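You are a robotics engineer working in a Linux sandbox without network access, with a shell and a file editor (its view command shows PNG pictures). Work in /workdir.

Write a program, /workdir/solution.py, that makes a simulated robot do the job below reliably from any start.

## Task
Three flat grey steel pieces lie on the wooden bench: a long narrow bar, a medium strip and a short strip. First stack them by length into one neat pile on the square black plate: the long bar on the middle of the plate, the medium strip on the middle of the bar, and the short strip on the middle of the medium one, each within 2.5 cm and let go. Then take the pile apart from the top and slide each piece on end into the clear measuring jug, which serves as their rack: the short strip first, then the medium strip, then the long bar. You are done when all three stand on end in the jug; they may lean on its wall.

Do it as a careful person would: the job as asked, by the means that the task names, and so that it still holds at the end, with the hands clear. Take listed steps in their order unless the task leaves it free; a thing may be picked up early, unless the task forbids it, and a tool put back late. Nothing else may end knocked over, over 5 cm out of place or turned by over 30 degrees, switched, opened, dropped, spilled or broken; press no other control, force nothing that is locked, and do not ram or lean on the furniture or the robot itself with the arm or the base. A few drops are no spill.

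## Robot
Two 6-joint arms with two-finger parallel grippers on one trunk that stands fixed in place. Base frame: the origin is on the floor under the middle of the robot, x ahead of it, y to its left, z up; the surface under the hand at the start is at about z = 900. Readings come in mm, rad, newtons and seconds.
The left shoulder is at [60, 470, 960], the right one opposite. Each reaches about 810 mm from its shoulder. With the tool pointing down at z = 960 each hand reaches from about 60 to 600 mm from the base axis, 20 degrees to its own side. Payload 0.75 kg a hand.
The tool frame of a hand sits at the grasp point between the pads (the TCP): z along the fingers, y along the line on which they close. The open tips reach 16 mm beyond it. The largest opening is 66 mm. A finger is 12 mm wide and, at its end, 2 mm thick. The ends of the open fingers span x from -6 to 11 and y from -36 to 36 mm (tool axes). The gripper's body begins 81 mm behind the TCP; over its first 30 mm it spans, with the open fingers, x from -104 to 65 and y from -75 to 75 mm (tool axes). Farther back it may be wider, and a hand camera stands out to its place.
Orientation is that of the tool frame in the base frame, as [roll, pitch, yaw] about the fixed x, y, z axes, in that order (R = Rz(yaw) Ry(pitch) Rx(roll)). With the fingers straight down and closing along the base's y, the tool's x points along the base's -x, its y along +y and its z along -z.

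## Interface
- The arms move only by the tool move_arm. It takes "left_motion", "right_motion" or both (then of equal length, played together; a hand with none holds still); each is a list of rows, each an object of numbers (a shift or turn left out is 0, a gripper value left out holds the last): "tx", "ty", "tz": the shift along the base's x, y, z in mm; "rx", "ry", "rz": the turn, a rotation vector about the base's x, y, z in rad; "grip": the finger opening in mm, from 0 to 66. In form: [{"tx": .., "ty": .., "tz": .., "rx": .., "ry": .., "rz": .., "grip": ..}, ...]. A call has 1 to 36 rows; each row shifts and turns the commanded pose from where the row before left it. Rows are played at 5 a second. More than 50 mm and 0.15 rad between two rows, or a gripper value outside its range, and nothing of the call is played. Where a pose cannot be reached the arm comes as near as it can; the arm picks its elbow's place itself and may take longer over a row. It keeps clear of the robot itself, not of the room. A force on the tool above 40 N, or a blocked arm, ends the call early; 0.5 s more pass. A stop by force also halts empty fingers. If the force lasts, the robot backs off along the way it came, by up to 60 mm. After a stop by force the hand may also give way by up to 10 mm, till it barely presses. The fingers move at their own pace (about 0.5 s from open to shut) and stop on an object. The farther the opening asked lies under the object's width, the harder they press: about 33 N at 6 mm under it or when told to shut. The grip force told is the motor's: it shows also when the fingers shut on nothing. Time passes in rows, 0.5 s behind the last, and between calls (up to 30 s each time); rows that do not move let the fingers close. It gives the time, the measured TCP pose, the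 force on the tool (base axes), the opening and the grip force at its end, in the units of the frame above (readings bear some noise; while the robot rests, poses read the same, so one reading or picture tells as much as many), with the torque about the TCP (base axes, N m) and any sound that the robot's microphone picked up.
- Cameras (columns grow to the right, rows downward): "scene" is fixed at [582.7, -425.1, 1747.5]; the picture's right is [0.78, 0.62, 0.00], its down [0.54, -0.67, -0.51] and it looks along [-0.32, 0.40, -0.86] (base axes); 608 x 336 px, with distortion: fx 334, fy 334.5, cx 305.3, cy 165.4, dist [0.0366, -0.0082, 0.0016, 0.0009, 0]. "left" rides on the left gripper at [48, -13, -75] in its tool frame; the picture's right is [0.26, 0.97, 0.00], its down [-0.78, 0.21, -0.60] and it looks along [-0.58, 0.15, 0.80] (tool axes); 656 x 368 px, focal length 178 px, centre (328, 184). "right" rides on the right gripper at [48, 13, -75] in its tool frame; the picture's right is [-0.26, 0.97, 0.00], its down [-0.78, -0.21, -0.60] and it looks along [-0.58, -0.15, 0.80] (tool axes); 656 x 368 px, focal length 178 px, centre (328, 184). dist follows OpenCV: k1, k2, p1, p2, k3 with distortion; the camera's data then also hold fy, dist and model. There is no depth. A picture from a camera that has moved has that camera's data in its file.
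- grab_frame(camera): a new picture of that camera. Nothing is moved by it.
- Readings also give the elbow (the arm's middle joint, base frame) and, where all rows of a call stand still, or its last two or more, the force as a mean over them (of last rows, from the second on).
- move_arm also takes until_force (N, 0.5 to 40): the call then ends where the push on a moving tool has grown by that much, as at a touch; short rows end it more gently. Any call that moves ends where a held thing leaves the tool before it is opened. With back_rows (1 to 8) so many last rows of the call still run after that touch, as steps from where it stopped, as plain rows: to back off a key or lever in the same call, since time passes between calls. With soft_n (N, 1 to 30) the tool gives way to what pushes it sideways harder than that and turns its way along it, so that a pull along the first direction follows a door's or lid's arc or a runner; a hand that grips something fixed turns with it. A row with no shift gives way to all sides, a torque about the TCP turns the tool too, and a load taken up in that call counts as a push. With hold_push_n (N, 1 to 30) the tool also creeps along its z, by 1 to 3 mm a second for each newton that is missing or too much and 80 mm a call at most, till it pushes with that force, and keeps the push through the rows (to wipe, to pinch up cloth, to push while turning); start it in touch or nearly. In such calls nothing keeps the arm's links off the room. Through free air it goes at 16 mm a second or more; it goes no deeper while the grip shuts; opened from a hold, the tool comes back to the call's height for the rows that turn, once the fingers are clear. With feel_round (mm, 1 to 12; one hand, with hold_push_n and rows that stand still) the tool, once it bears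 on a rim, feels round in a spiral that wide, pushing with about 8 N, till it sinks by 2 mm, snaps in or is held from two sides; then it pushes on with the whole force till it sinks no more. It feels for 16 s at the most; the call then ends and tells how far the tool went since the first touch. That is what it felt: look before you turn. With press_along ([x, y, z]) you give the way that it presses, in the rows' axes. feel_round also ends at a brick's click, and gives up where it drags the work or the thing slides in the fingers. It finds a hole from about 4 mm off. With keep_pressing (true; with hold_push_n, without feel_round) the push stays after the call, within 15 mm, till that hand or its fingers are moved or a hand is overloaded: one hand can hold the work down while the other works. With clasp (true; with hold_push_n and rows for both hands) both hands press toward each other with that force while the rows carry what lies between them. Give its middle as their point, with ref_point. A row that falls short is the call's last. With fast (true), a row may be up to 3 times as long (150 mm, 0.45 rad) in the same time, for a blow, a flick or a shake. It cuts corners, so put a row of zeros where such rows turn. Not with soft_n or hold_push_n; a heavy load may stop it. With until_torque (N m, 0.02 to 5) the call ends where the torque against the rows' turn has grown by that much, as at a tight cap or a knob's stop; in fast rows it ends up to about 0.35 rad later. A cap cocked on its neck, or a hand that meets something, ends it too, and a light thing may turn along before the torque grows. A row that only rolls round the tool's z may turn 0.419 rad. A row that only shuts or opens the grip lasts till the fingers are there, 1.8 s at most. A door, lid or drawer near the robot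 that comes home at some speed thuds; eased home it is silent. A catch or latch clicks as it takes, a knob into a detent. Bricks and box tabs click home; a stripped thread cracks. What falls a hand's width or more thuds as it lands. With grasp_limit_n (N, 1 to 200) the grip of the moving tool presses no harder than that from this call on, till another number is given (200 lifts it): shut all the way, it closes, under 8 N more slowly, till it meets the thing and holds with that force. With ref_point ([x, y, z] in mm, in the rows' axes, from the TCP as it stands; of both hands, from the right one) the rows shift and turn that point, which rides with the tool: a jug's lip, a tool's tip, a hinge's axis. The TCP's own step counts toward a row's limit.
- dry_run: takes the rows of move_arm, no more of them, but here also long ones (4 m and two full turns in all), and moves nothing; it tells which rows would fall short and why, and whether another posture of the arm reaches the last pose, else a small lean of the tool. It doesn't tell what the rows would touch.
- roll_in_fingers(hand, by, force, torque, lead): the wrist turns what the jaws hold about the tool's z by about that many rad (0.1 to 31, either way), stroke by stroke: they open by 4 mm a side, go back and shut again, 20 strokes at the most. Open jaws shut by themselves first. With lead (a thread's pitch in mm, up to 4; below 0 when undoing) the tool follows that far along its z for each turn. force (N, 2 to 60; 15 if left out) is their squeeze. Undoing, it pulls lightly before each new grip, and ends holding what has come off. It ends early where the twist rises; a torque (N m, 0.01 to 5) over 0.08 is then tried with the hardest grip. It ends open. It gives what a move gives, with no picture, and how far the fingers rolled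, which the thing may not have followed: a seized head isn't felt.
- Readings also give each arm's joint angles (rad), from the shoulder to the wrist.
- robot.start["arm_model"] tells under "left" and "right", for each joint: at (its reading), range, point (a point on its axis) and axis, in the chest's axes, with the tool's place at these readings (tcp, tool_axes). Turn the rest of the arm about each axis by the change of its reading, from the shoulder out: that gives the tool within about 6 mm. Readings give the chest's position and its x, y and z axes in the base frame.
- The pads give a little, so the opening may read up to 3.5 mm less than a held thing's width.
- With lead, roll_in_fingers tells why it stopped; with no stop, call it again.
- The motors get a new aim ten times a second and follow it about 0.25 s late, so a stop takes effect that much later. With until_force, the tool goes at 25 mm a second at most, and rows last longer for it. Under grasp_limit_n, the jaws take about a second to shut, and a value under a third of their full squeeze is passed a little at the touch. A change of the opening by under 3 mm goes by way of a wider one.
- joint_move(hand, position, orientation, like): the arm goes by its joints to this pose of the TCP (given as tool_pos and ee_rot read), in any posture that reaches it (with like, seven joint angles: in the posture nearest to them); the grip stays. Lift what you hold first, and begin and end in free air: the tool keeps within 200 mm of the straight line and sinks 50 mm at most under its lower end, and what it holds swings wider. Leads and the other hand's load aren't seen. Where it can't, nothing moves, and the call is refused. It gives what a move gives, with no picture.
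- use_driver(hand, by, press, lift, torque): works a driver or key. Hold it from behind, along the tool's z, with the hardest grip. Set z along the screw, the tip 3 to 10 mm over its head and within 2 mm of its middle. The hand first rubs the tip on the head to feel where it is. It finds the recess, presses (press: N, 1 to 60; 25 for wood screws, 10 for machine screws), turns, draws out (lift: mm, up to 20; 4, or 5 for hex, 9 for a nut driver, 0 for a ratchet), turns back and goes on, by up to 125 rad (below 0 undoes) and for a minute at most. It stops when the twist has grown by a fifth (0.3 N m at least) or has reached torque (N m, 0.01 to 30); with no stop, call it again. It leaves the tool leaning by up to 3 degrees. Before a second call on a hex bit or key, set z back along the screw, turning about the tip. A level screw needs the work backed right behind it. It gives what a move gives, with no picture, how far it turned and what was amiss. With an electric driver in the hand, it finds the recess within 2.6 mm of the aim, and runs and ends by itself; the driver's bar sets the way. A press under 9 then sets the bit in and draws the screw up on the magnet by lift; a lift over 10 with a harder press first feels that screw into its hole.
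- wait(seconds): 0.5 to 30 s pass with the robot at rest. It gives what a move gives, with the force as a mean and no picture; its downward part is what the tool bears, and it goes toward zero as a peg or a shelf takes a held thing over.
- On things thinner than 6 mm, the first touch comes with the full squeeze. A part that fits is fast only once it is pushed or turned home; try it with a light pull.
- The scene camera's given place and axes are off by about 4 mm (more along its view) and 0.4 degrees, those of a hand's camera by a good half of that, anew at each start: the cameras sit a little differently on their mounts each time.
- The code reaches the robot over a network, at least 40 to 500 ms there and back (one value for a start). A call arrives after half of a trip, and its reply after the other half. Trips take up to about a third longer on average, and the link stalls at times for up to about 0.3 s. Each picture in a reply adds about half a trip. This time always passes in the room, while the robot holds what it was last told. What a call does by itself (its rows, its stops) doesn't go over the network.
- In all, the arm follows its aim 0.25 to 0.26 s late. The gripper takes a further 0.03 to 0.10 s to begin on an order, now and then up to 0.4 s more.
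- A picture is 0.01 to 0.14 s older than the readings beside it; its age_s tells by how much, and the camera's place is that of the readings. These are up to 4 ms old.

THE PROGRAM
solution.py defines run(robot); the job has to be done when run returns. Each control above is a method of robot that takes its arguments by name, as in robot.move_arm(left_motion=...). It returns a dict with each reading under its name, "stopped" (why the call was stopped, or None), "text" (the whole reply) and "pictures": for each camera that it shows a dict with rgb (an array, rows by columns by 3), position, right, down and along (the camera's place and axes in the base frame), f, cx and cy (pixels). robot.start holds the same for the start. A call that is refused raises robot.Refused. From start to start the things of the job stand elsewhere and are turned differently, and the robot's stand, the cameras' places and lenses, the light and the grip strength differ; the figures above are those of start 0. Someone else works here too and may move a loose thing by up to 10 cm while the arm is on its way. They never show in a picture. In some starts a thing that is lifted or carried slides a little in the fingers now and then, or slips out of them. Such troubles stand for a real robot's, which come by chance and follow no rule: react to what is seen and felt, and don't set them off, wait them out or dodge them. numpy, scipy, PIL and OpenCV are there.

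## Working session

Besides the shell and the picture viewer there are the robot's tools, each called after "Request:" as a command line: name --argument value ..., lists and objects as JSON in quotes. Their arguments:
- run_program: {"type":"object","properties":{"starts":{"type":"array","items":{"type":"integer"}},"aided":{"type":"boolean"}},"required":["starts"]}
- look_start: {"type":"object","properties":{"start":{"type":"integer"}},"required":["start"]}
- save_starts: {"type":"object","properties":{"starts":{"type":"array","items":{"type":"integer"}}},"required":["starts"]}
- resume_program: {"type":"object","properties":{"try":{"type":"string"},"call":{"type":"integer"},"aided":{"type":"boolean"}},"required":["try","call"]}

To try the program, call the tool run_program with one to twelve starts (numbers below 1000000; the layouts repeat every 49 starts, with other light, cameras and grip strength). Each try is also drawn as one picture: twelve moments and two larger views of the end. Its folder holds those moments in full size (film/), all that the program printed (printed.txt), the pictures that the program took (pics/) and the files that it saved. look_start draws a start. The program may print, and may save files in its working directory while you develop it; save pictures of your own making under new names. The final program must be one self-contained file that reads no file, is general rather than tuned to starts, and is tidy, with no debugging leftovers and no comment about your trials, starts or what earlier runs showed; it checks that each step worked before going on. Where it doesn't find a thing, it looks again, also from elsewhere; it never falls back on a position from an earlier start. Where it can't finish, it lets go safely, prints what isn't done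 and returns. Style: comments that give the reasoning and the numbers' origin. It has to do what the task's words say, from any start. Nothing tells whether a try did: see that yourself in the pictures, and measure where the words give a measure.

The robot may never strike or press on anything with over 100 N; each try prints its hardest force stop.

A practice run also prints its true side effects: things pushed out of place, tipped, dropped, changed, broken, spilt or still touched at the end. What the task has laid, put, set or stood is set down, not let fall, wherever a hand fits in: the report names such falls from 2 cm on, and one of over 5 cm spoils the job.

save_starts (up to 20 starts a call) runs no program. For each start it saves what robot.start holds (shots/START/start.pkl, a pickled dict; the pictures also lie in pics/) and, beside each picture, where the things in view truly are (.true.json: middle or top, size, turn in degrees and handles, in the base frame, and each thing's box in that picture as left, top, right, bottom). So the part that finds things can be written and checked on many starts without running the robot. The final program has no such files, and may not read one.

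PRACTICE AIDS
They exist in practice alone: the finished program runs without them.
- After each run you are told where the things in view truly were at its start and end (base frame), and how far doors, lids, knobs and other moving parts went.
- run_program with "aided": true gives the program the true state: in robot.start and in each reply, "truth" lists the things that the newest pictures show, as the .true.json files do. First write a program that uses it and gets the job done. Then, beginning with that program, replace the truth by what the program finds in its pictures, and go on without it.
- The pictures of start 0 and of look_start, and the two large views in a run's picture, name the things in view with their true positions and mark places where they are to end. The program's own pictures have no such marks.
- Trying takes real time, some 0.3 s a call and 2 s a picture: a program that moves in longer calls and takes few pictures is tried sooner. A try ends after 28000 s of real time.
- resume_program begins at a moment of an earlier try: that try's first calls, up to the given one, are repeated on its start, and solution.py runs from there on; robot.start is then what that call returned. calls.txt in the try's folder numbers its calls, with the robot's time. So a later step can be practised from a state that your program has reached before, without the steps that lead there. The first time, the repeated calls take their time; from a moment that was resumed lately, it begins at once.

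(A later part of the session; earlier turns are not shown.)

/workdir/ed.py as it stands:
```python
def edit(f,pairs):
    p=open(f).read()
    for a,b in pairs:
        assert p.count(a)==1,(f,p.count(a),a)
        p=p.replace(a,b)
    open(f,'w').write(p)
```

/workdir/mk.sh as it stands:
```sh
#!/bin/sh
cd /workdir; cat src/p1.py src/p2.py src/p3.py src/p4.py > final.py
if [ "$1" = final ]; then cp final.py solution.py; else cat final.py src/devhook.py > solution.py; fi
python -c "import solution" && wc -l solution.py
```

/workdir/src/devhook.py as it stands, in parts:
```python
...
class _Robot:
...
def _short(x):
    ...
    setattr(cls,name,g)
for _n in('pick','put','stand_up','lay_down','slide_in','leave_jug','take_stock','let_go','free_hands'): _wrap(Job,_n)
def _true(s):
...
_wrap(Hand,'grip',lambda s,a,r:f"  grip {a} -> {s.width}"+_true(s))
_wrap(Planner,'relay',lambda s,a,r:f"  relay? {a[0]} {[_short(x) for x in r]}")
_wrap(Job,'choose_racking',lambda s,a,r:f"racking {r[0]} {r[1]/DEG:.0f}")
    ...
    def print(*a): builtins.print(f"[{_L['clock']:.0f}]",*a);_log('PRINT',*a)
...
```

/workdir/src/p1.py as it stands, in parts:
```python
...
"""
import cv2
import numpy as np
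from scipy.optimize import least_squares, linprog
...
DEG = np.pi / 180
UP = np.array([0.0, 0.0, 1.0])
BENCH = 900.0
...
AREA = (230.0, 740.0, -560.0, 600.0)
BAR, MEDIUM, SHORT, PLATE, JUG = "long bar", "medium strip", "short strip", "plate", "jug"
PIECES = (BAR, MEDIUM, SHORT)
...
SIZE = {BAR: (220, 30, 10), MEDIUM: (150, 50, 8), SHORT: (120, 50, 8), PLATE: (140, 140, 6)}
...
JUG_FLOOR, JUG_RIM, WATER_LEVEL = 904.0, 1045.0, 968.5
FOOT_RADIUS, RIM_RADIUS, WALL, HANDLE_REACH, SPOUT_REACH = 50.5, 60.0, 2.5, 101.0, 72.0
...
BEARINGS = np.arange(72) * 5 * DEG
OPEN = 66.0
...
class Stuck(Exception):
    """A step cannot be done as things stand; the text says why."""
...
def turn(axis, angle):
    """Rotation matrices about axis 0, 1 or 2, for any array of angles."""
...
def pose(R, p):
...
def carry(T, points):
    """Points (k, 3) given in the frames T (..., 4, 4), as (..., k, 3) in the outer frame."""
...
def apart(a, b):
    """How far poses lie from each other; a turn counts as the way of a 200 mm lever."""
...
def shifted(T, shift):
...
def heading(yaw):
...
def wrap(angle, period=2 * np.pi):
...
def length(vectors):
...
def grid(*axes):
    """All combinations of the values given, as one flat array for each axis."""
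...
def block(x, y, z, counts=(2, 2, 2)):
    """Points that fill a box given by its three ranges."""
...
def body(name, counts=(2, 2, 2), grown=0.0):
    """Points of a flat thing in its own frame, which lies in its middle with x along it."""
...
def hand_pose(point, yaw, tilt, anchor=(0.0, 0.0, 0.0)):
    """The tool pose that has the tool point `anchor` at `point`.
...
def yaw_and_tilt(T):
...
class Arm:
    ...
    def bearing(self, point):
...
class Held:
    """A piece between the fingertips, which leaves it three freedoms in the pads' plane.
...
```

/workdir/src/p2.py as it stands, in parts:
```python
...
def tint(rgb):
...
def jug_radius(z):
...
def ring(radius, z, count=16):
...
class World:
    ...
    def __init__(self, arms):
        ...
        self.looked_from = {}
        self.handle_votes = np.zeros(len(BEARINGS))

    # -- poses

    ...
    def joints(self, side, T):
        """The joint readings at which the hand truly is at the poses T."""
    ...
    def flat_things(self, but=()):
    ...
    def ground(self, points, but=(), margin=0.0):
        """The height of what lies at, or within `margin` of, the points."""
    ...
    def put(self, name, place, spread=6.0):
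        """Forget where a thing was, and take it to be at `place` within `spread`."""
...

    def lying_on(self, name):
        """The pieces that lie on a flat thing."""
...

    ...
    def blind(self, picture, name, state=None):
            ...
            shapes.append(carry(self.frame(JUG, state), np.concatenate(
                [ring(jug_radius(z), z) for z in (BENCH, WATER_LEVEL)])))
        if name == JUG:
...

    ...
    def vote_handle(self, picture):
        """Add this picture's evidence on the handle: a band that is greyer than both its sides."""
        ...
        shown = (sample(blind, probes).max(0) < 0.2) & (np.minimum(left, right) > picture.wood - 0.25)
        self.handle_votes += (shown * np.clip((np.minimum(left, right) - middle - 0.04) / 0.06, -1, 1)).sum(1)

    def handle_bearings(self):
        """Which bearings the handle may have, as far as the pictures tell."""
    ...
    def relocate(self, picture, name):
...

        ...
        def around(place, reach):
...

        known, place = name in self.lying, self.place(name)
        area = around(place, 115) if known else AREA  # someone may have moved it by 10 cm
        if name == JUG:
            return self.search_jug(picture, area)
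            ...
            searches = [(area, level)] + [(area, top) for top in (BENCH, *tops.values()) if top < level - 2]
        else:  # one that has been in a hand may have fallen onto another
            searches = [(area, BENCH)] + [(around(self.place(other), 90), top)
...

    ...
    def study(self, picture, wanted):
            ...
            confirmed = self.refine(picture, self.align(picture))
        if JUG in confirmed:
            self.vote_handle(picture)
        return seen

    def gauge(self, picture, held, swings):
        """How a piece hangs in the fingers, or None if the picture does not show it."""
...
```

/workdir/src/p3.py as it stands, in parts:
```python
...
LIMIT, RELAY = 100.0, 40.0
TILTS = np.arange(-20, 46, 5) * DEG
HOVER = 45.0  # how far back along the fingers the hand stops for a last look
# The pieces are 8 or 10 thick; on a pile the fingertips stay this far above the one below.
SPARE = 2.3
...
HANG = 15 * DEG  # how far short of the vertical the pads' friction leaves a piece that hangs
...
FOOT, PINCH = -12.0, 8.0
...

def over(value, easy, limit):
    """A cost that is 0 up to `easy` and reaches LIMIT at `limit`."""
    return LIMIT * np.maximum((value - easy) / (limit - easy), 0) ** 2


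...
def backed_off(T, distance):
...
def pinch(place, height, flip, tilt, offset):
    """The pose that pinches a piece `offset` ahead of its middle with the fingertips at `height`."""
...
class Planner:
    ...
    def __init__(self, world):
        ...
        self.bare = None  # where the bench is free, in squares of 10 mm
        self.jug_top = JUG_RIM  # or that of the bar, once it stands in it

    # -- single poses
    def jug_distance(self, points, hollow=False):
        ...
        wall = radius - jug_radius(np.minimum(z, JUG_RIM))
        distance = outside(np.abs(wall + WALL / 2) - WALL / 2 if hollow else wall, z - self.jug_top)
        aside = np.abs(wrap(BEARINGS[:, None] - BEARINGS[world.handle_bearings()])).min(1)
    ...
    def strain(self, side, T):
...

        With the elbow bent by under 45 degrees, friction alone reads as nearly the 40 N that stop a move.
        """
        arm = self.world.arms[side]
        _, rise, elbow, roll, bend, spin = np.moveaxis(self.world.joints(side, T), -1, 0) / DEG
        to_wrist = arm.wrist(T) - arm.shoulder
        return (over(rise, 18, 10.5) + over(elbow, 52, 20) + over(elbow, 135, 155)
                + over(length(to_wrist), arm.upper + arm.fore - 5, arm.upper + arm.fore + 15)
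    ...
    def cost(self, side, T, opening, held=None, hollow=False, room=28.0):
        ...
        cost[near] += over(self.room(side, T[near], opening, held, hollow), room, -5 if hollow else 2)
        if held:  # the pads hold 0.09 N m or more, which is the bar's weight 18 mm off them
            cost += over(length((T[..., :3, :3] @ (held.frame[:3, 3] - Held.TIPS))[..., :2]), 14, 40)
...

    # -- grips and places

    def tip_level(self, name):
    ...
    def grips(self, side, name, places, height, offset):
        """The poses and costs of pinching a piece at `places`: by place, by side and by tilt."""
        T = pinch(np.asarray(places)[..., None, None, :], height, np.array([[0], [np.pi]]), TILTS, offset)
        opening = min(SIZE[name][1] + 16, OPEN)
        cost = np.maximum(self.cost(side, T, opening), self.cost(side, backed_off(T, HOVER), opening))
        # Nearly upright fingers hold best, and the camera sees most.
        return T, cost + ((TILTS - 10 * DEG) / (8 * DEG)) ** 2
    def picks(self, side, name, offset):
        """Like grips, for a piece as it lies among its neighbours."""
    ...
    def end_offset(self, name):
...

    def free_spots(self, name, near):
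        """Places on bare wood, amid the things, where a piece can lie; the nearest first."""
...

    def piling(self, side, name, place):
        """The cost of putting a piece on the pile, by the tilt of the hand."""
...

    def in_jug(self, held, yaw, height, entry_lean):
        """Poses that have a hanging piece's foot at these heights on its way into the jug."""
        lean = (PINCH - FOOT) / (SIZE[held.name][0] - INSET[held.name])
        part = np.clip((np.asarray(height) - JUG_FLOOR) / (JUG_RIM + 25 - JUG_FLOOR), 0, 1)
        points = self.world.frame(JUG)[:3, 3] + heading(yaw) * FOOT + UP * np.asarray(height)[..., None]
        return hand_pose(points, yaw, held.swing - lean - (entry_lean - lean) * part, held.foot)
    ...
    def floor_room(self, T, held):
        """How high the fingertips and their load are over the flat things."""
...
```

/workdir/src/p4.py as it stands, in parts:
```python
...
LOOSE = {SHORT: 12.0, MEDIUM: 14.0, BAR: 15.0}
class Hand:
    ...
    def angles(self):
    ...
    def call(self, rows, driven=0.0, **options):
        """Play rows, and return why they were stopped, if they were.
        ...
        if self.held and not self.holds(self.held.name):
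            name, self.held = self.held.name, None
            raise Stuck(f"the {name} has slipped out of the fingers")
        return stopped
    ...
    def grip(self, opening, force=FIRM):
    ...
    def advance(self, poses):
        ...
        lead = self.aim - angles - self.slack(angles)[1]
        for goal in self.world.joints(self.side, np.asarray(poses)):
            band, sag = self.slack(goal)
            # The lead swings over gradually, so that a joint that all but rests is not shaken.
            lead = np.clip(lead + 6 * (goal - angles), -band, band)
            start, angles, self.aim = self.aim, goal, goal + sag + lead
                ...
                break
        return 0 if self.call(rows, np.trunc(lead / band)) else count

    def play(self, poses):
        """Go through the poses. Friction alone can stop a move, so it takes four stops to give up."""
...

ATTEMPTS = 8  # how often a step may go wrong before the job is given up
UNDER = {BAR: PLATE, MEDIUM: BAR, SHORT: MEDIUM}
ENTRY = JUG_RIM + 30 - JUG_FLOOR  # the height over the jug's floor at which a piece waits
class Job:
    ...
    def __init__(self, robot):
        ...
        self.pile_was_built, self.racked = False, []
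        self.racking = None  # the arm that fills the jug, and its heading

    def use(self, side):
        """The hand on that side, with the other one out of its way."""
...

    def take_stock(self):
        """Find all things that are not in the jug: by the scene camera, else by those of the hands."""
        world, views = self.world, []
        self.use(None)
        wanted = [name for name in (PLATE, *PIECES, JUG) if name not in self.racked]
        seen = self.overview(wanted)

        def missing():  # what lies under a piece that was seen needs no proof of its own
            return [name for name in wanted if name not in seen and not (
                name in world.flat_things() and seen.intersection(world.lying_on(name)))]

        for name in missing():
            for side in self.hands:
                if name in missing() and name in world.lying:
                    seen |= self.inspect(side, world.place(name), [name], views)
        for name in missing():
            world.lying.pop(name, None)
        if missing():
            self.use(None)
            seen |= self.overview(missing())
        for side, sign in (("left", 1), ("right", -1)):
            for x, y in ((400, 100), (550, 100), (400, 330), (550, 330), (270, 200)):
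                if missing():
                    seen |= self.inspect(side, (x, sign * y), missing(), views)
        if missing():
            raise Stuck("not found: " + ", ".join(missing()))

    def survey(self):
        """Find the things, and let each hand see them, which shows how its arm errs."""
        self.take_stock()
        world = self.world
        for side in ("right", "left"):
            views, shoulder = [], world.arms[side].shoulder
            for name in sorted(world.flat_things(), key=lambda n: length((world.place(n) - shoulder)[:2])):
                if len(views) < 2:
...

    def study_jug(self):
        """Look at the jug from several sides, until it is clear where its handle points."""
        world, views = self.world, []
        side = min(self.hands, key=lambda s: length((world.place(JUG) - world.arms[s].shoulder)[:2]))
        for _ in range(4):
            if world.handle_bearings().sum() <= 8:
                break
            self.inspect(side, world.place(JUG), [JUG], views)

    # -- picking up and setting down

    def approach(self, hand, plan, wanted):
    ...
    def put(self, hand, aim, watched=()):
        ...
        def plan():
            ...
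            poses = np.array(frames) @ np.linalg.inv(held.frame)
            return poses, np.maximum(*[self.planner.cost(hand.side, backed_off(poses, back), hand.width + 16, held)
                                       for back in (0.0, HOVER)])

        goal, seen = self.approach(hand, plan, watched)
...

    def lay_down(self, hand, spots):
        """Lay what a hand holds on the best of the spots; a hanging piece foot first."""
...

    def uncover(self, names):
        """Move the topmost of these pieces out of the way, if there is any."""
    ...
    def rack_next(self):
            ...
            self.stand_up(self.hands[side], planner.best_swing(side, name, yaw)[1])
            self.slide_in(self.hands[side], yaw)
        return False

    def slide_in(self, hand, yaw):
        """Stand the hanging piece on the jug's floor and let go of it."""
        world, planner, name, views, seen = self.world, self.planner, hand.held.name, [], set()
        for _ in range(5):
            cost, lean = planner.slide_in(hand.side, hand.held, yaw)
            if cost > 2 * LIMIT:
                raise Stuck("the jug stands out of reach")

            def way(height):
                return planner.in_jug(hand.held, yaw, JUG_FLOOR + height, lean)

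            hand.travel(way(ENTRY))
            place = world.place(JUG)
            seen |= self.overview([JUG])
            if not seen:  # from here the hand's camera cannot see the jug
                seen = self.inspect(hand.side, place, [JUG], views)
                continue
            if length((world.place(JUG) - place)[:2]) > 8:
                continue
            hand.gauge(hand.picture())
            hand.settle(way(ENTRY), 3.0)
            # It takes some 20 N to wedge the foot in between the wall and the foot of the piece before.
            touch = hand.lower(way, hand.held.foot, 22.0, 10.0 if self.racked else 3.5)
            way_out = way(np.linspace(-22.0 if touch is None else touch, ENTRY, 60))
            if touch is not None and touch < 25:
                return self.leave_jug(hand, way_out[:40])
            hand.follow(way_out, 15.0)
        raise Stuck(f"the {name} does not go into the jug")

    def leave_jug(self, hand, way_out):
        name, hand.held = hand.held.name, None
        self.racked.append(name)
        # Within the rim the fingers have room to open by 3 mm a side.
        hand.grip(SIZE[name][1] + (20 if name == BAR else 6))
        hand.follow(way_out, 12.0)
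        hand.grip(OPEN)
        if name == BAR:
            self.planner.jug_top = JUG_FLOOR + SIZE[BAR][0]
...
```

```bash
cd /workdir; export OMP_NUM_THREADS=1; cat > e7.py <<'E'
from ed import edit
edit('src/p2.py',[
("""        self.handle_votes += (shown * np.clip((np.minimum(left, right) - middle - 0.04) / 0.06, -1, 1)).sum(1)
""","""        # Wood grain alone makes up to 0.02 of tint.
        self.handle_votes += (shown * np.clip((np.minimum(left, right) - middle - 0.02) / 0.04, -0.5, 1.5)).sum(1)
"""),
("""        if JUG in confirmed:
            self.vote_handle(picture)""","""        if JUG in confirmed and self.handle_bearings().sum() > 5:
            self.vote_handle(picture)"""),
("""        self.handle_votes = np.zeros(len(BEARINGS))
""","""        self.handle_votes = np.zeros(len(BEARINGS))
        self.jug_content = WATER_LEVEL  # how high what is in the jug reaches
"""),
("[ring(jug_radius(z), z) for z in (BENCH, WATER_LEVEL)]","[ring(jug_radius(z), z) for z in (BENCH, self.jug_content)]"),
("""    def lying_on(self, name):""","""    def lose(self, name, point=(0, 0)):
        \"\"\"Forget where a piece lies. The search for it goes round the point, if one is given.\"\"\"
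        self.lying.pop(name, None)
        self.put(name, [*point[:2], 0])
        del self.lying[name]

    def lying_on(self, name):"""),
("""        area = around(place, 115) if known else AREA  # someone may have moved it by 10 cm
""","""        # Someone may have moved it by 10 cm, and one that has slipped may have toppled farther.
        area = around(place, 115 if known else 170) if place.any() else AREA
"""),
("else:  # one that has been in a hand may have fallen onto another","else:  # or have fallen onto another"),
("""        self.lying.pop(name, None)
        self.put(name, [*point[:2], 0])
""","""        self.put(name, [*point[:2], 0])
"""),
])
edit('src/p3.py',[
("""        self.jug_top = JUG_RIM  # or that of the bar, once it stands in it
""",""),
("z - self.jug_top)","z - max(JUG_RIM, world.jug_content))"),
("""        With the elbow bent by under 45 degrees, friction alone reads as nearly the 40 N that stop a move.
""","""        With the elbow bent by under 45 degrees, friction alone reads as nearly the 40 N that stop
        a move; and once it is straight, rows no longer bend it again.
"""),
("over(elbow, 52, 20) + over(elbow, 135, 155)","over(elbow, 52, 20) + over(elbow, 28, 21) + over(elbow, 135, 155)"),
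("""        if held:  # the pads hold""","""        lowest = carry(T[near], CAMERA_EDGE)
        cost[near] += over((lowest[..., 2] - self.world.ground(lowest)).min(-1), 5, -5)
        if held:  # the pads hold"""),
("""

def over(value""","""CAMERA_EDGE = block((65, 65), (-30, 30), (-68, -68), (1, 3, 1))  # the body's lowest part under a tilt


def over(value"""),
])
s=open('src/p3.py').read()
a=s.index('    def free_spots');b=s.index('    def piling')
s=s[:a]+'''    def bare_share(self, points):
        """The share of the points (..., k, 3) that lie on free bench."""
        x, y = np.round(points[..., 0] / 10).astype(int), np.round(points[..., 1] / 10).astype(int) + 60
        return self.bare[np.clip(x, 0, 79), np.clip(y, 0, 120)].mean(-1)

    def footprint(self, name, places, grown):
        return carry(pose(turn(2, places[..., 2]), places * [1, 1, 0]), body(name, (9, 3, 1), grown))

    def free_spots(self, name, near):
        """Places on bare wood, amid the things, where a piece can lie; the nearest first."""
        spots = np.stack(grid(np.arange(320, 621, 30), np.arange(-400, 441, 30), np.arange(0, 180, 30) * DEG), -1)
        spots = spots[(self.crowding(name, spots) < 1) & (self.bare_share(self.footprint(name, spots, 12.0)) > 0.93)]
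        if not len(spots):
            raise Stuck(f"there is no room to lay the {name} down")
        return spots[np.argsort(length(spots[:, :2] - near[:2]))[:700]]

    def laying(self, side, held, spots):
        """How a piece in the hand is laid on the spots, either way round.

        Returns the poses that hold it flat there, those that stand it on its foot first, and the costs.
        """
        spots = spots[:, None] + np.array([[0], [np.pi]]) * UP
        if not held.hangs:
            flat = pinch(spots, BENCH, 0.0, held.swing + np.pi / 2, -held.ahead)
            return flat, None, self.hovering(side, flat, OPEN, held)
        flat = pinch(spots[..., None, :], BENCH, 0.0, TILTS, -held.ahead)
        cost = self.hovering(side, flat, OPEN) + np.abs(TILTS - 15 * DEG) * 10
        flat = np.take_along_axis(flat, cost.argmin(-1)[..., None, None, None], -3)[..., 0, :, :]
        feet = spots * [1, 1, 0] + heading(spots[..., 2]) * SIZE[held.name][0] / 2 + UP * (BENCH + 2)
        upright = hand_pose(feet, spots[..., 2], held.swing + HANG, held.foot)
        return flat, upright, cost.min(-1) + self.cost(side, shifted(upright, 30 * UP), SIZE[held.name][1], held)

    def shoves(self, name):
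        """Pushes on the middle of each edge: where the fingertips begin, their shift, and the place reached."""
        place = self.world.place(name)
        edge, distance = grid(range(4), [30, 60, 90, 130])
        way, distance = heading(place[2] + edge * np.pi / 2), distance[:, None]
        behind = np.where(edge % 2, SIZE[name][1], SIZE[name][0])[:, None] / 2 + RUN_UP
        return place * [1, 1, 0] - way * behind, way * (distance + RUN_UP - 6), place + way * distance

    def shoving(self, side, name):
        """The first poses and the costs of the shoves, with shut fingers: by shove, by yaw and by tilt."""
        world = self.world
        starts, shifts, ends = self.shoves(name)
        yaws = world.arms[side].bearing(world.place(name)) + np.arange(-4, 5)[:, None] * 25 * DEG
        T = pinch(starts[:, None, None], BENCH, yaws, TILTS[::2], 0.0)
        cost = np.maximum.reduce([self.hovering(side, shifted(T, part * shifts[:, None, None]), 0.0)
                                  for part in (0, 0.5, 1)]) + ((TILTS[::2] - 10 * DEG) / (10 * DEG)) ** 2
        # The fingers need bare bench, and the piece must not come nearer to anything on its way.
        tips = starts[:, None] + ring(12.0, BENCH, 8)
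        free = (world.ground(tips, [name]) == BENCH).all(-1) & (self.bare_share(tips) > 0.6)
        way = world.place(name) + np.linspace(0, 1, 6)[:, None, None] * (ends - world.place(name))
        crowding = self.crowding(name, way)
        free &= (crowding.max(0) < max(crowding[0, 0] + 10, 50)) & (self.bare_share(self.footprint(name, ends, 0.0)) > 0.8)
        return T, cost + np.where(free, crowding[-1] + length(shifts) / 10, np.inf)[:, None, None]

    def relay(self, name, onward):
        """The best first move of a piece toward a place from which it can go on at the cost `onward`.

        It is carried by its middle, or hanging by its end, or shoved. Returns the cost in all, the arm,
        the kind of move, its detail, and the free spots with the cost of going on from each.
        """
        place, end = self.world.place(name), self.end_offset(name)
        spots = self.free_spots(name, place)
        count, places = len(spots), np.concatenate([spots, self.shoves(name)[2]])
        swings = np.array([10, 30]) * DEG
        middles, ends, hanging = {}, {}, {}
        for side in self.world.arms:
            middles[side] = self.grips(side, name, places, BENCH, 0.0)[1].min(-2)
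            ends[side] = self.grips(side, name, places, BENCH, end)[1].min((-2, -1))
            hanging[side] = np.array([self.laying(side, Held(name, s, -end, 0.0), spots)[2].min(-1) for s in swings])
        # A place may also serve as the start of further moves. A piece held by its middle keeps the
        # hand's tilt; one held by its end does not, but standing it up is as much trouble again.
        ahead = onward(places) + np.zeros(len(places))
        for side in 2 * list(self.world.arms):
            by_tilt = (middles[side] + ahead[:, None])[:count].min(0)
            ahead = np.minimum.reduce([ahead, RELAY + (middles[side] + by_tilt).min(-1),
                                       2 * RELAY + ends[side] + (hanging[side] + ahead[:count]).min()])
        ahead, shoved = ahead[:count] + np.abs(wrap(spots[:, 2] - place[2], np.pi)) * 2, ahead[count:]
        choices, far = [], length((spots - place)[:, :2]) / 40
        for side in self.world.arms:
            by_tilt = (middles[side][:count] + (ahead + far)[:, None]).min(0)
            by_swing = (hanging[side] + ahead + far).min(-1)
            choices += [((self.picks(side, name, 0.0)[1] + by_tilt).min(), side, "middle", by_tilt),
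                        (self.picks(side, name, end)[1].min() + RELAY + by_swing.min(), side, "end", swings[by_swing.argmin()])]
            if self.world.lying[name][0] == BENCH:
                by_shove = self.shoving(side, name)[1].min((-2, -1)) + shoved
                choices.append((by_shove.min() + RELAY, side, "shove", by_shove.argmin()))
        return *min(choices, key=lambda choice: choice[0]), spots, ahead

'''+s[b:]
open('src/p3.py','w').write(s)
edit('src/p3.py',[
("""    # -- grips and places
""","""    def hovering(self, side, T, opening, held=None):
        \"\"\"The cost of poses that the hand comes to along its fingers.\"\"\"
        return np.maximum(self.cost(side, T, opening, held), self.cost(side, backed_off(T, HOVER), opening, held))

    # -- grips and places
"""),
("""        opening = min(SIZE[name][1] + 16, OPEN)
        cost = np.maximum(self.cost(side, T, opening), self.cost(side, backed_off(T, HOVER), opening))
""","""        cost = self.hovering(side, T, min(SIZE[name][1] + 16, OPEN))
"""),
("""# The pieces are 8 or 10 thick;""","""RUN_UP = 20.0  # how far from a piece's edge slanting fingertips can come down to push it
# The pieces are 8 or 10 thick;"""),
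("""    def in_jug(self, held, yaw, height, entry_lean):""","""    def in_jug(self, held, yaw, height, entry_lean, foot=FOOT):"""),
("lean = (PINCH - FOOT)","lean = (PINCH - foot)"),
("heading(yaw) * FOOT","heading(yaw) * foot"),
])

s=open('src/p4.py').read()
def between(a,b,new):
    global s
    i=s.index(a);j=s.index(b,i) if b else len(s);s=s[:i]+new+s[j:]
between('    def take_stock','    def survey','''    def take_stock(self):
        """Find all things that are not in the jug: by the scene camera, else by those of the hands."""
        world, views = self.world, []
        self.use(None)
        # What is known goes from the bottom up. Of the rest the shortest goes first, for it could
        # pass for a longer one where it ends against something dark.
        wanted = [name for name in dict.fromkeys([*world.lying, PLATE, SHORT, MEDIUM, BAR, JUG])
                  if name not in self.racked]
        seen = self.overview(wanted)

        def missing():  # what lies under a piece that was seen needs no proof of its own
            return [name for name in wanted if name not in seen and name not in self.racked and not (
                name in world.flat_things() and seen.intersection(world.lying_on(name)))]

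        for name in missing():
            for side in 2 * list(self.hands):
                if name in missing() and world.place(name).any():
                    seen |= self.inspect(side, world.place(name), [name], views)
        for name in set(missing()).intersection(PIECES):
            if name == self.over_jug:  # it has slipped out of the fingers there, and not fallen beside it
                self.racked.append(name)
            world.lose(name)
        self.over_jug = None
        if missing():
            self.use(None)
            seen |= self.overview(missing())
        for side, sign in (("left", 1), ("right", -1)):
            for x, y in ((400, 100), (550, 100), (400, 330), (550, 330), (270, 200)):
                if missing():
                    seen |= self.inspect(side, (x, sign * y), missing(), views)
        if missing():
            raise Stuck("not found: " + ", ".join(missing()))

''')
between('    def study_jug','    # -- picking up','''    def study_jug(self):
        """Look at the jug from several sides, until it is clear where its handle points."""
        world, views = self.world, []
        near, far = sorted(self.hands, key=lambda s: length((world.place(JUG) - world.arms[s].shoulder)[:2]))
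        for side in (near, near, near, far, far):
            if world.handle_bearings().sum() <= self.handle_doubt:
                return
            self.inspect(side, world.place(JUG), [JUG], views)
        self.handle_doubt = world.handle_bearings().sum() + 4  # more looks would tell no more

''')
between('    def lay_down','    def uncover','''    def lay_down(self, hand, spots, ahead=0.0):
        """Lay what a hand holds on the best of the spots, `ahead` being the cost of going on from each."""
        planner, held = self.planner, hand.held
        flat, upright, cost = planner.laying(hand.side, held, spots)
        total = cost + (ahead + length(spots[:, :2] - hand.pose[:2, 3]) / 40)[:, None] + 1e6 * (cost > LIMIT)
        best = np.unravel_index(np.argmin(total), total.shape)
        if not held.hangs:
            return self.put(hand, lambda: spots[best[0]])
        # The foot is stood on the bench, and the loosened hand swings down about it.
        hand.travel(shifted(upright[best], 30 * UP))
        if hand.lower(lambda height: shifted(upright[best], height * UP), held.foot, 25.0) is None:
            raise Stuck(f"the {held.name} does not come to stand on the bench")
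        hand.grip(0, LOOSE[held.name])
        arc = planner.arc(flat[best], SIZE[held.name][0] / 2 + held.ahead, 1.0, held.swing + HANG)
        for poses in np.array_split(arc[9:0:-1], 4):
            hand.play(poses)
        hand.descend(flat[best], 10.0)
        hand.held = Held(held.name, yaw_and_tilt(hand.pose)[1] - np.pi / 2, held.ahead, held.above)
        self.let_go(hand)

    def shove(self, side, name, which):
        """Push a piece over the bench with the shut fingers, out of a place where it cannot be pinched."""
        hand, planner = self.use(side), self.planner
        start, seen = self.approach(hand, lambda: [v[which] for v in planner.shoving(side, name)], [name])
        if name not in seen:
            raise Stuck(f"the {name} does not lie as it did")
        _, shift, place = (v[which] for v in planner.shoves(name))
        hand.grip(3)
        touch = hand.descend(start, 8.0)
        if touch is None or touch > 4.5:
            raise Stuck(f"the fingers do not find the bench beside the {name}")
        hand.slide(shift + UP, 5.0)
        self.world.put(name, place, 8.0)
        hand.back_off()
        hand.grip(OPEN)
        if name not in hand.look([name]):
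            self.take_stock()

    def relay(self, name, onward, direct=np.inf):
        """Move a piece to another place if it goes on from there for less than `direct`."""
        if direct < RELAY:
            return False
        cost, side, kind, detail, spots, ahead = self.planner.relay(name, onward)
        if cost + RELAY >= direct:
            return False
        hand = self.hands[side]
        if kind == "shove":
            self.shove(side, name, detail)
            return True
        if kind == "end":
            self.pick(side, name, self.planner.end_offset(name))
            self.stand_up(hand, detail)
        else:
            self.pick(side, name, 0.0, detail)
            hand.back_off()
        self.lay_down(hand, spots, ahead)
        return True

''')
between('''            self.slide_in(self.hands[side], yaw)''',None,'''            self.slide_in(self.hands[side], yaw)
            self.check_rack(side, name)
        return False

    def slide_in(self, hand, yaw):
        """Stand the hanging piece on the jug's floor and let go of it."""
        world, planner, name = self.world, self.planner, hand.held.name
        world.jug_content = max(world.jug_content, JUG_RIM)
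        views, seen, misses = [], set(), 0
        for _ in range(8):
            cost, lean = planner.slide_in(hand.side, hand.held, yaw)
            if cost > 2 * LIMIT:
                raise Stuck("the jug stands out of reach")

            def way(height):  # after a miss the foot goes nearer to the wall, behind the pieces before it
                return planner.in_jug(held, yaw, JUG_FLOOR + height, lean, FOOT - 6 * (misses % 3))

            held, place = hand.held, world.place(JUG)
            hand.travel(way(ENTRY))
            seen |= self.overview([JUG])
            if not seen:  # from here the hand's camera cannot see the jug
                seen = self.inspect(hand.side, place, [JUG], views)
                continue
            if length((world.place(JUG) - place)[:2]) > 8:
                continue
            hand.gauge(hand.picture())
            held = hand.held
            hand.settle(way(ENTRY), 3.0)
            way_out = way(np.linspace(-22.0, ENTRY, 100))
            try:  # it takes some 20 N to wedge the foot in between the wall and the foot before it
                touch = hand.lower(way, held.foot, 22.0, 10.0 if self.racked else 3.5)
                if touch is not None and touch < 22 + 6 * misses:
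                    self.racked.append(name)
                    hand.held = None
                    # Within the rim the fingers have room to open by 3 mm a side.
                    hand.grip(SIZE[name][1] + (20 if name == BAR else 6))
                    return
            finally:
                hand.follow(way_out[np.argmin(length((way_out - hand.pose)[:, :3, 3])):75 if not hand.held else 100], 12.0)
            misses += 1
        raise Stuck(f"the {name} does not go into the jug")

    def check_rack(self, side, name):
        """See that the jug still stands, and that the piece has not come to lie beside it."""
        world = self.world
        world.jug_content = max(world.jug_content, JUG_FLOOR + SIZE[name][0])
        self.hands[side].grip(OPEN)
        self.use(None)
        world.lose(name, world.place(JUG))
        seen = self.overview([JUG, name])
        if name in seen:  # the scene camera is too far off to be believed alone
            world.lose(name, world.place(name))
            if self.inspect(side, world.place(name), [name], []):
                self.racked.remove(name)
                raise Stuck(f"the {name} lies beside the jug")
        if JUG not in seen and not self.inspect(side, world.place(JUG), [JUG], []):
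            raise Stuck("the jug does not stand as it did")

    # -- when something goes wrong

    def free_hands(self):
        """Get the hands clear of what they are at, and lay down what they hold."""
        for hand in self.hands.values():
            if not hand.held and self.planner.floor_room(hand.pose, None) < 20:
                hand.grip(OPEN)
            if self.planner.floor_room(hand.pose, hand.held) < 20:
                hand.back_off()
            if hand.held:
                self.lay_down(hand, self.planner.free_spots(hand.held.name, hand.pose[:3, 3]))
            hand.grip(OPEN)

    def persist(self, step):
        """Repeat a step until it reports that it is finished, taking stock after each mishap."""
        troubles, shaken = [], False
        for _ in range(HANDLINGS):
            try:
                if shaken:
                    self.free_hands()
                    self.take_stock()
                    self.study_jug()
                    shaken = False
                if step():
                    return
            except Stuck as stuck:
                troubles, shaken = troubles + [str(stuck)], True
                if troubles[-REPEATS:] == [str(stuck)] * REPEATS:
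                    raise
                print(f"Trying again: {stuck}.")
        raise Stuck("too much keeps going wrong")

    def wind_up(self):
        """End with empty hands that are clear of everything."""
        for _ in range(3):
            try:
                self.free_hands()
                self.use(None)
                return
            except Stuck as stuck:
                print(f"While putting the arms away: {stuck}.")
        for hand in self.hands.values():
            with contextlib.suppress(Stuck):
                if hand.held:  # there is no way to a free spot, so it goes straight down
                    start, room = hand.pose, self.planner.floor_room(hand.pose, hand.held)
                    hand.lower(lambda height: shifted(start, (height - room) * UP), Held.TIPS, 40.0)
                    hand.held = None
                    hand.grip(OPEN)
                    hand.back_off()


def run(robot):
    job = Job(robot)
    try:
        for step in (job.survey, job.build_pile, job.rack_next):
            job.persist(step)
        print("Done: the pile was built, and all three pieces stand in the jug.")
    except Stuck as stuck:
        undone = [] if job.pile_was_built else ["building the pile"]
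        undone += [f"standing the {name} in the jug" for name in reversed(PIECES) if name not in job.racked]
        print(f"Given up: {stuck}. Not done: {', '.join(undone) or 'seeing that the jug still stands'}.")
    job.wind_up()
''')
open('src/p4.py','w').write(s)
edit('src/p4.py',[
("""ATTEMPTS = 8  # how often a step may go wrong before the job is given up
""","""# The job is given up when a step takes so many handlings, or goes wrong so often running in the same way.
HANDLINGS, REPEATS = 40, 6
"""),
("""        self.racking = None  # the arm that fills the jug, and its heading
""","""        self.racking = None  # the arm that fills the jug, and its heading
        self.handle_doubt = 8  # so many of the handle's 72 bearings may stay open
"""),
("""            name, self.held = self.held.name, None
            raise""","""            name = self.held.name
            self.world.lose(name, (self.pose @ self.held.frame)[:3, 3])
            self.held = None
            raise"""),
("""            if name == self.over_jug:  # it has slipped out of the fingers there, and not fallen beside it
                self.racked.append(name)
            world.lose(name)
        self.over_jug = None
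""","""            # A piece that was lost over the jug and does not lie beside it is in it.
            if self.racking and length((world.place(name) - world.place(JUG))[:2]) < RIM_RADIUS + 20:
                self.racked.append(name)
                world.jug_content = max(world.jug_content, JUG_FLOOR + SIZE[name][0])
            world.lose(name)
"""),
("""        for goal in self.world.joints(self.side, np.asarray(poses)):
""","""        for goal in self.world.joints(self.side, np.asarray(poses)):
            if goal[2] < min(16 * DEG, angles[2] - DEG):
                raise Stuck(f"the {self.side} arm does not reach so far")
"""),
("""        return 0 if self.call(rows, np.trunc(lead / band)) else count
""","""        stopped = self.call(rows, np.trunc(lead / band))
        return 0 if stopped or apart(self.pose, poses[count - 1]) > 50 else count
"""),
("""            return poses, np.maximum(*[self.planner.cost(hand.side, backed_off(poses, back), hand.width + 16, held)
                                       for back in (0.0, HOVER)])
""","""            return poses, self.planner.hovering(hand.side, poses, hand.width + 16, held)
"""),
])
edit('src/p1.py',[("import cv2\n","import contextlib\n\nimport cv2\n")])
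edit('src/devhook.py',[("'slide_in','leave_jug',","'slide_in','check_rack','shove',"),("[_short(x) for x in r]","[_short(x) for x in r[:4]]")])
E
python e7.py && ./mk.sh
```

```text
2091 solution.py
```

```bash
cd /workdir; ls; wc -l src/*.py solution.py; cat mk.sh; cat src/p1.py
```

```text
bak
cl.py
dev
dv.py
e1.py
e2.py
e3.py
e4.py
e5.py
e6.py
e7.py
ed.py
exp_common.py
feas.py
ff.py
final.py
fit0.py
fit1.py
fr.py
fr2.py
fr3.py
fr4.py
fr5.py
ft.py
jl.py
kin.py
lk.py
mk.sh
mont.py
o1.txt
o2.txt
pics
runs
shots
solution.py
src
start0
t1.py
t10.py
t11.py
t12.py
t13.py
t14.py
t15.py
t2.py
t3.py
t4.py
t5.py
t6.py
t7.py
t8.py
t9.py
tab.py
    83 src/devhook.py
   237 src/p1.py
   668 src/p2.py
   428 src/p3.py
   675 src/p4.py
  2091 solution.py
  4182 total
#!/bin/sh
cd /workdir; cat src/p1.py src/p2.py src/p3.py src/p4.py > final.py
if [ "$1" = final ]; then cp final.py solution.py; else cat final.py src/devhook.py > solution.py; fi
python -c "import solution" && wc -l solution.py
"""Stack three steel pieces on the plate, then stand them on end in the jug.

Units are mm and rad in the robot's base frame; a pose is a 4 x 4 matrix.

The arms' readings are off by millimetres and degrees, so every picture is used twice: the edges
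of the things correct both their places and a model of those errors (class World). All motion is
planned in true poses and turned into readings at the last moment (class Hand).

The pieces are too flat to be gripped from the side and too heavy to be held level by one end.
So each is pinched near one end, that end is raised, and the piece swivels between the fingertips
under its own weight until it hangs; then it is clamped and lowered to the jug's floor.
"""
import contextlib

import cv2
import numpy as np
from scipy.optimize import least_squares, linprog
from scipy.spatial.transform import Rotation

DEG = np.pi / 180
UP = np.array([0.0, 0.0, 1.0])
BENCH = 900.0
# The part of the bench that is searched (x from, x to, y from, y to): all that the arms can reach.
AREA = (230.0, 740.0, -560.0, 600.0)

BAR, MEDIUM, SHORT, PLATE, JUG = "long bar", "medium strip", "short strip", "plate", "jug"
PIECES = (BAR, MEDIUM, SHORT)
THINGS = PIECES + (PLATE, JUG)
# Length, width and thickness.
SIZE = {BAR: (220, 30, 10), MEDIUM: (150, 50, 8), SHORT: (120, 50, 8), PLATE: (140, 140, 6)}
# The jug is a cone; its handle and its spout stand out on opposite sides.
JUG_FLOOR, JUG_RIM, WATER_LEVEL = 904.0, 1045.0, 968.5
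FOOT_RADIUS, RIM_RADIUS, WALL, HANDLE_REACH, SPOUT_REACH = 50.5, 60.0, 2.5, 101.0, 72.0
# The middle line of the handle: radius, height and half its width.
HANDLE = np.array([[68, 1035, 12], [77, 1035, 12], [86, 1032, 11], [93, 1025, 10], [96, 1012, 9], [96, 998, 8],
                   [96, 984, 8], [96, 970, 7], [95, 956, 6], [95, 942, 5]], float)
BEARINGS = np.arange(72) * 5 * DEG

OPEN = 66.0
# Cross-sections of a finger: tool z, x from and to, and from and to outward of the pad's plane.
FINGER = np.array([[16, -2, 8, 0, 2], [-20, -12, 16, 1, 17], [-42, -14, 22, 3, 23],
                   [-55, -17, 28, 5, 26], [-70, -17, 24, 5, 26], [-100, -30, 21, 5, 26]], float)
# The outline of an open fingertip as its own camera sees it: tool x, outward of the pad, tool z.
FINGERTIP = np.array([[15.4, 17.2, -20], [8, 2, 16.2], [8, 0, 16.2], [-1.8, 0, 16.2], [-14.3, 3.3, -20]])


class Stuck(Exception):
    """A step cannot be done as things stand; the text says why."""


# ---------------------------------------------------------------------------------- geometry

def turn(axis, angle):
    """Rotation matrices about axis 0, 1 or 2, for any array of angles."""
    angle = np.asarray(angle, float)
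    i, j = (axis + 1) % 3, (axis + 2) % 3
    R = np.zeros(angle.shape + (3, 3))
    R[..., axis, axis] = 1
    R[..., i, i] = R[..., j, j] = np.cos(angle)
    R[..., j, i] = np.sin(angle)
    R[..., i, j] = -R[..., j, i]
    return R


def pose(R, p):
    p = np.asarray(p, float)
    T = np.zeros(np.broadcast_shapes(R.shape[:-2], p.shape[:-1]) + (4, 4))
    T[..., :3, :3], T[..., :3, 3], T[..., 3, 3] = R, p, 1
    return T


def carry(T, points):
    """Points (k, 3) given in the frames T (..., 4, 4), as (..., k, 3) in the outer frame."""
    return points @ np.swapaxes(T[..., :3, :3], -1, -2) + T[..., None, :3, 3]


def nudged(T, twist):
    """T shifted by twist[:3] and turned about its own origin by twist[3:], in the outer axes."""
    R = cv2.Rodrigues(np.array(twist[3:], float))[0]
    return pose(R @ T[..., :3, :3], T[..., :3, 3] + twist[:3])


def twist_between(start, goal):
    return np.r_[(goal - start)[:3, 3], Rotation.from_matrix(goal[:3, :3] @ start[:3, :3].T).as_rotvec()]


def apart(a, b):
    """How far poses lie from each other; a turn counts as the way of a 200 mm lever."""
    change = a - b
    return np.maximum(length(change[..., :3, 3]), 200 * np.sqrt((change[..., :3, :3] ** 2).sum((-2, -1)) / 2))


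def strides(T):
    return apart(T[..., 1:, :, :], T[..., :-1, :, :])


def shifted(T, shift):
    return pose(T[..., :3, :3], T[..., :3, 3] + shift)


def heading(yaw):
    yaw = np.asarray(yaw, float)
    return np.stack([np.cos(yaw), np.sin(yaw), 0 * yaw], -1)


def wrap(angle, period=2 * np.pi):
    return (angle + period / 2) % period - period / 2


def length(vectors):
    return np.sqrt((np.asarray(vectors) ** 2).sum(-1))


def grid(*axes):
    """All combinations of the values given, as one flat array for each axis."""
    return [a.ravel() for a in np.meshgrid(*[np.asarray(a, float) for a in axes], indexing="ij")]


def block(x, y, z, counts=(2, 2, 2)):
    """Points that fill a box given by its three ranges."""
    return np.stack(grid(*[np.linspace(*r, n) for r, n in zip((x, y, z), counts)]), -1)


def body(name, counts=(2, 2, 2), grown=0.0):
    """Points of a flat thing in its own frame, which lies in its middle with x along it."""
    return block(*[(-s / 2 - grown, s / 2 + grown) for s in SIZE[name]], counts)


def hand_pose(point, yaw, tilt, anchor=(0.0, 0.0, 0.0)):
    """The tool pose that has the tool point `anchor` at `point`.

    The fingers close level and across the heading `yaw`; they point down and, by `tilt`, ahead.
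    """
    R = turn(2, yaw) @ turn(1, -np.asarray(tilt)) @ np.diag([-1.0, 1.0, -1.0])
    return pose(R, point - (R @ np.asarray(anchor, float)[..., None])[..., 0])


def yaw_and_tilt(T):
    return np.arctan2(-T[..., 0, 1], T[..., 1, 1]), np.arctan2(-T[..., 2, 0], -T[..., 2, 2])


def finger_sections(opening, side):
    """The corners of one finger's cross-sections, in the tool frame."""
    return np.array([[[x, side * (opening / 2 + y), z] for x in (x0, x1) for y in (y0, y1)]
                     for z, x0, x1, y0, y1 in FINGER])


def tip_height(T):
    """The height of the fingertips' lowest corner."""
    return carry(T, FINGERTIP[2:4])[..., 2].min(-1)


class Arm:
    """The kinematics of an arm: waist, rise of the upper arm, elbow, roll, wrist bend, spin."""

    TOOL_ON_LINK = np.array([[0.0, 0, 1], [0, 1, 0], [-1, 0, 0]])

    def __init__(self, side, start):
        model = start["arm_model"][side]
        points = np.array(model["point"], float)
        self.side = side
        self.shoulder = points[1] + start["chest position"]
        self.upper, self.fore = length(points[3] - points[1]), length(points[5] - points[3])
        self.hand = length(np.array(model["tcp"]) - points[5])
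        self.mount = np.linalg.inv(self.reading(start)) @ camera_pose(start["pictures"][side])

    def reading(self, reply):
        R = Rotation.from_euler("xyz", reply[self.side + "_ee_rot"]).as_matrix()
        return pose(R, reply[self.side + "_tool_pos"])

    def bearing(self, point):
        return np.arctan2(point[..., 1] - self.shoulder[1], point[..., 0] - self.shoulder[0])

    def wrist(self, T):
        return T[..., :3, 3] - self.hand * T[..., :3, 2]

    def elbow(self, q):
        return self.shoulder + self.upper * (turn(2, q[..., 0]) @ turn(1, -q[..., 1]))[..., 0]

    def joints(self, T):
        """Joint angles for tool poses; a wrist out of reach gives a straight elbow."""
        to_wrist = self.wrist(T) - self.shoulder
        span, a, b = length(to_wrist), self.upper, self.fore
        waist = np.arctan2(to_wrist[..., 1], to_wrist[..., 0])
        rise = (np.arcsin(to_wrist[..., 2] / span)
                + np.arccos(np.clip((a * a + span ** 2 - b * b) / (2 * a * span), -1, 1)))
        elbow = np.arccos(np.clip((span ** 2 - a * a - b * b) / (2 * a * b), -1, 1))
        M = turn(1, rise - elbow) @ turn(2, -waist) @ T[..., :3, :3] @ self.TOOL_ON_LINK.T
        return np.stack([waist, rise, elbow, np.arctan2(M[..., 1, 0], -M[..., 2, 0]),
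                         np.arccos(np.clip(M[..., 0, 0], -1, 1)),
                         np.arctan2(M[..., 0, 1], M[..., 0, 2])], -1)

    def tool(self, q):
        fore = turn(2, q[..., 0]) @ turn(1, q[..., 2] - q[..., 1])
        link = fore @ turn(0, q[..., 3]) @ turn(1, q[..., 4]) @ turn(0, q[..., 5])
        return pose(link @ self.TOOL_ON_LINK,
                    self.elbow(q) + self.fore * fore[..., 0] + self.hand * link[..., 0])


def camera_pose(data):
    left, _, right = np.linalg.svd(np.array([data["right"], data["down"], data["along"]], float).T)
    return pose(left @ right, data["position"])


class Held:
    """A piece between the fingertips, which leaves it three freedoms in the pads' plane.

    `swing` is the angle from the fingers' direction to the piece's far end, toward the camera's
    side; `ahead` and `above` place the piece's middle from the fingertips, along it and across it.
    """

    TIPS = np.array([5.0, 0.0, 13.0])

    def __init__(self, name, swing, ahead, above):
        self.name, self.swing, self.ahead, self.above = name, swing, ahead, above
        along = np.stack([np.sin(swing), 0 * swing, np.cos(swing)], -1)
        normal = np.stack([-np.cos(swing), 0 * swing, np.sin(swing)], -1)
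        axes = np.stack([along, np.cross(normal, along), normal], -1)
        self.frame = pose(axes, self.TIPS + along * np.asarray(ahead)[..., None]
                          + normal * np.asarray(above)[..., None])

    @classmethod
    def between(cls, name, tool, piece):
        """The hold of fingers at the pose `tool` on a piece at the pose `piece`."""
        relative = np.linalg.inv(tool) @ piece
        along = relative[:3, 0] * np.sign(relative[1, 1])
        offset = relative[:3, 3] - cls.TIPS
        return cls(name, np.arctan2(along[0], along[2]), offset @ along, offset @ relative[:3, 2])

    @property
    def hangs(self):
        return self.ahead > 20 and self.swing > -40 * DEG

    @property
    def foot(self):
        """The middle of the far end, in the tool frame."""
        return self.frame[:3, 3] + self.frame[:3, 0] * SIZE[self.name][0] / 2
```

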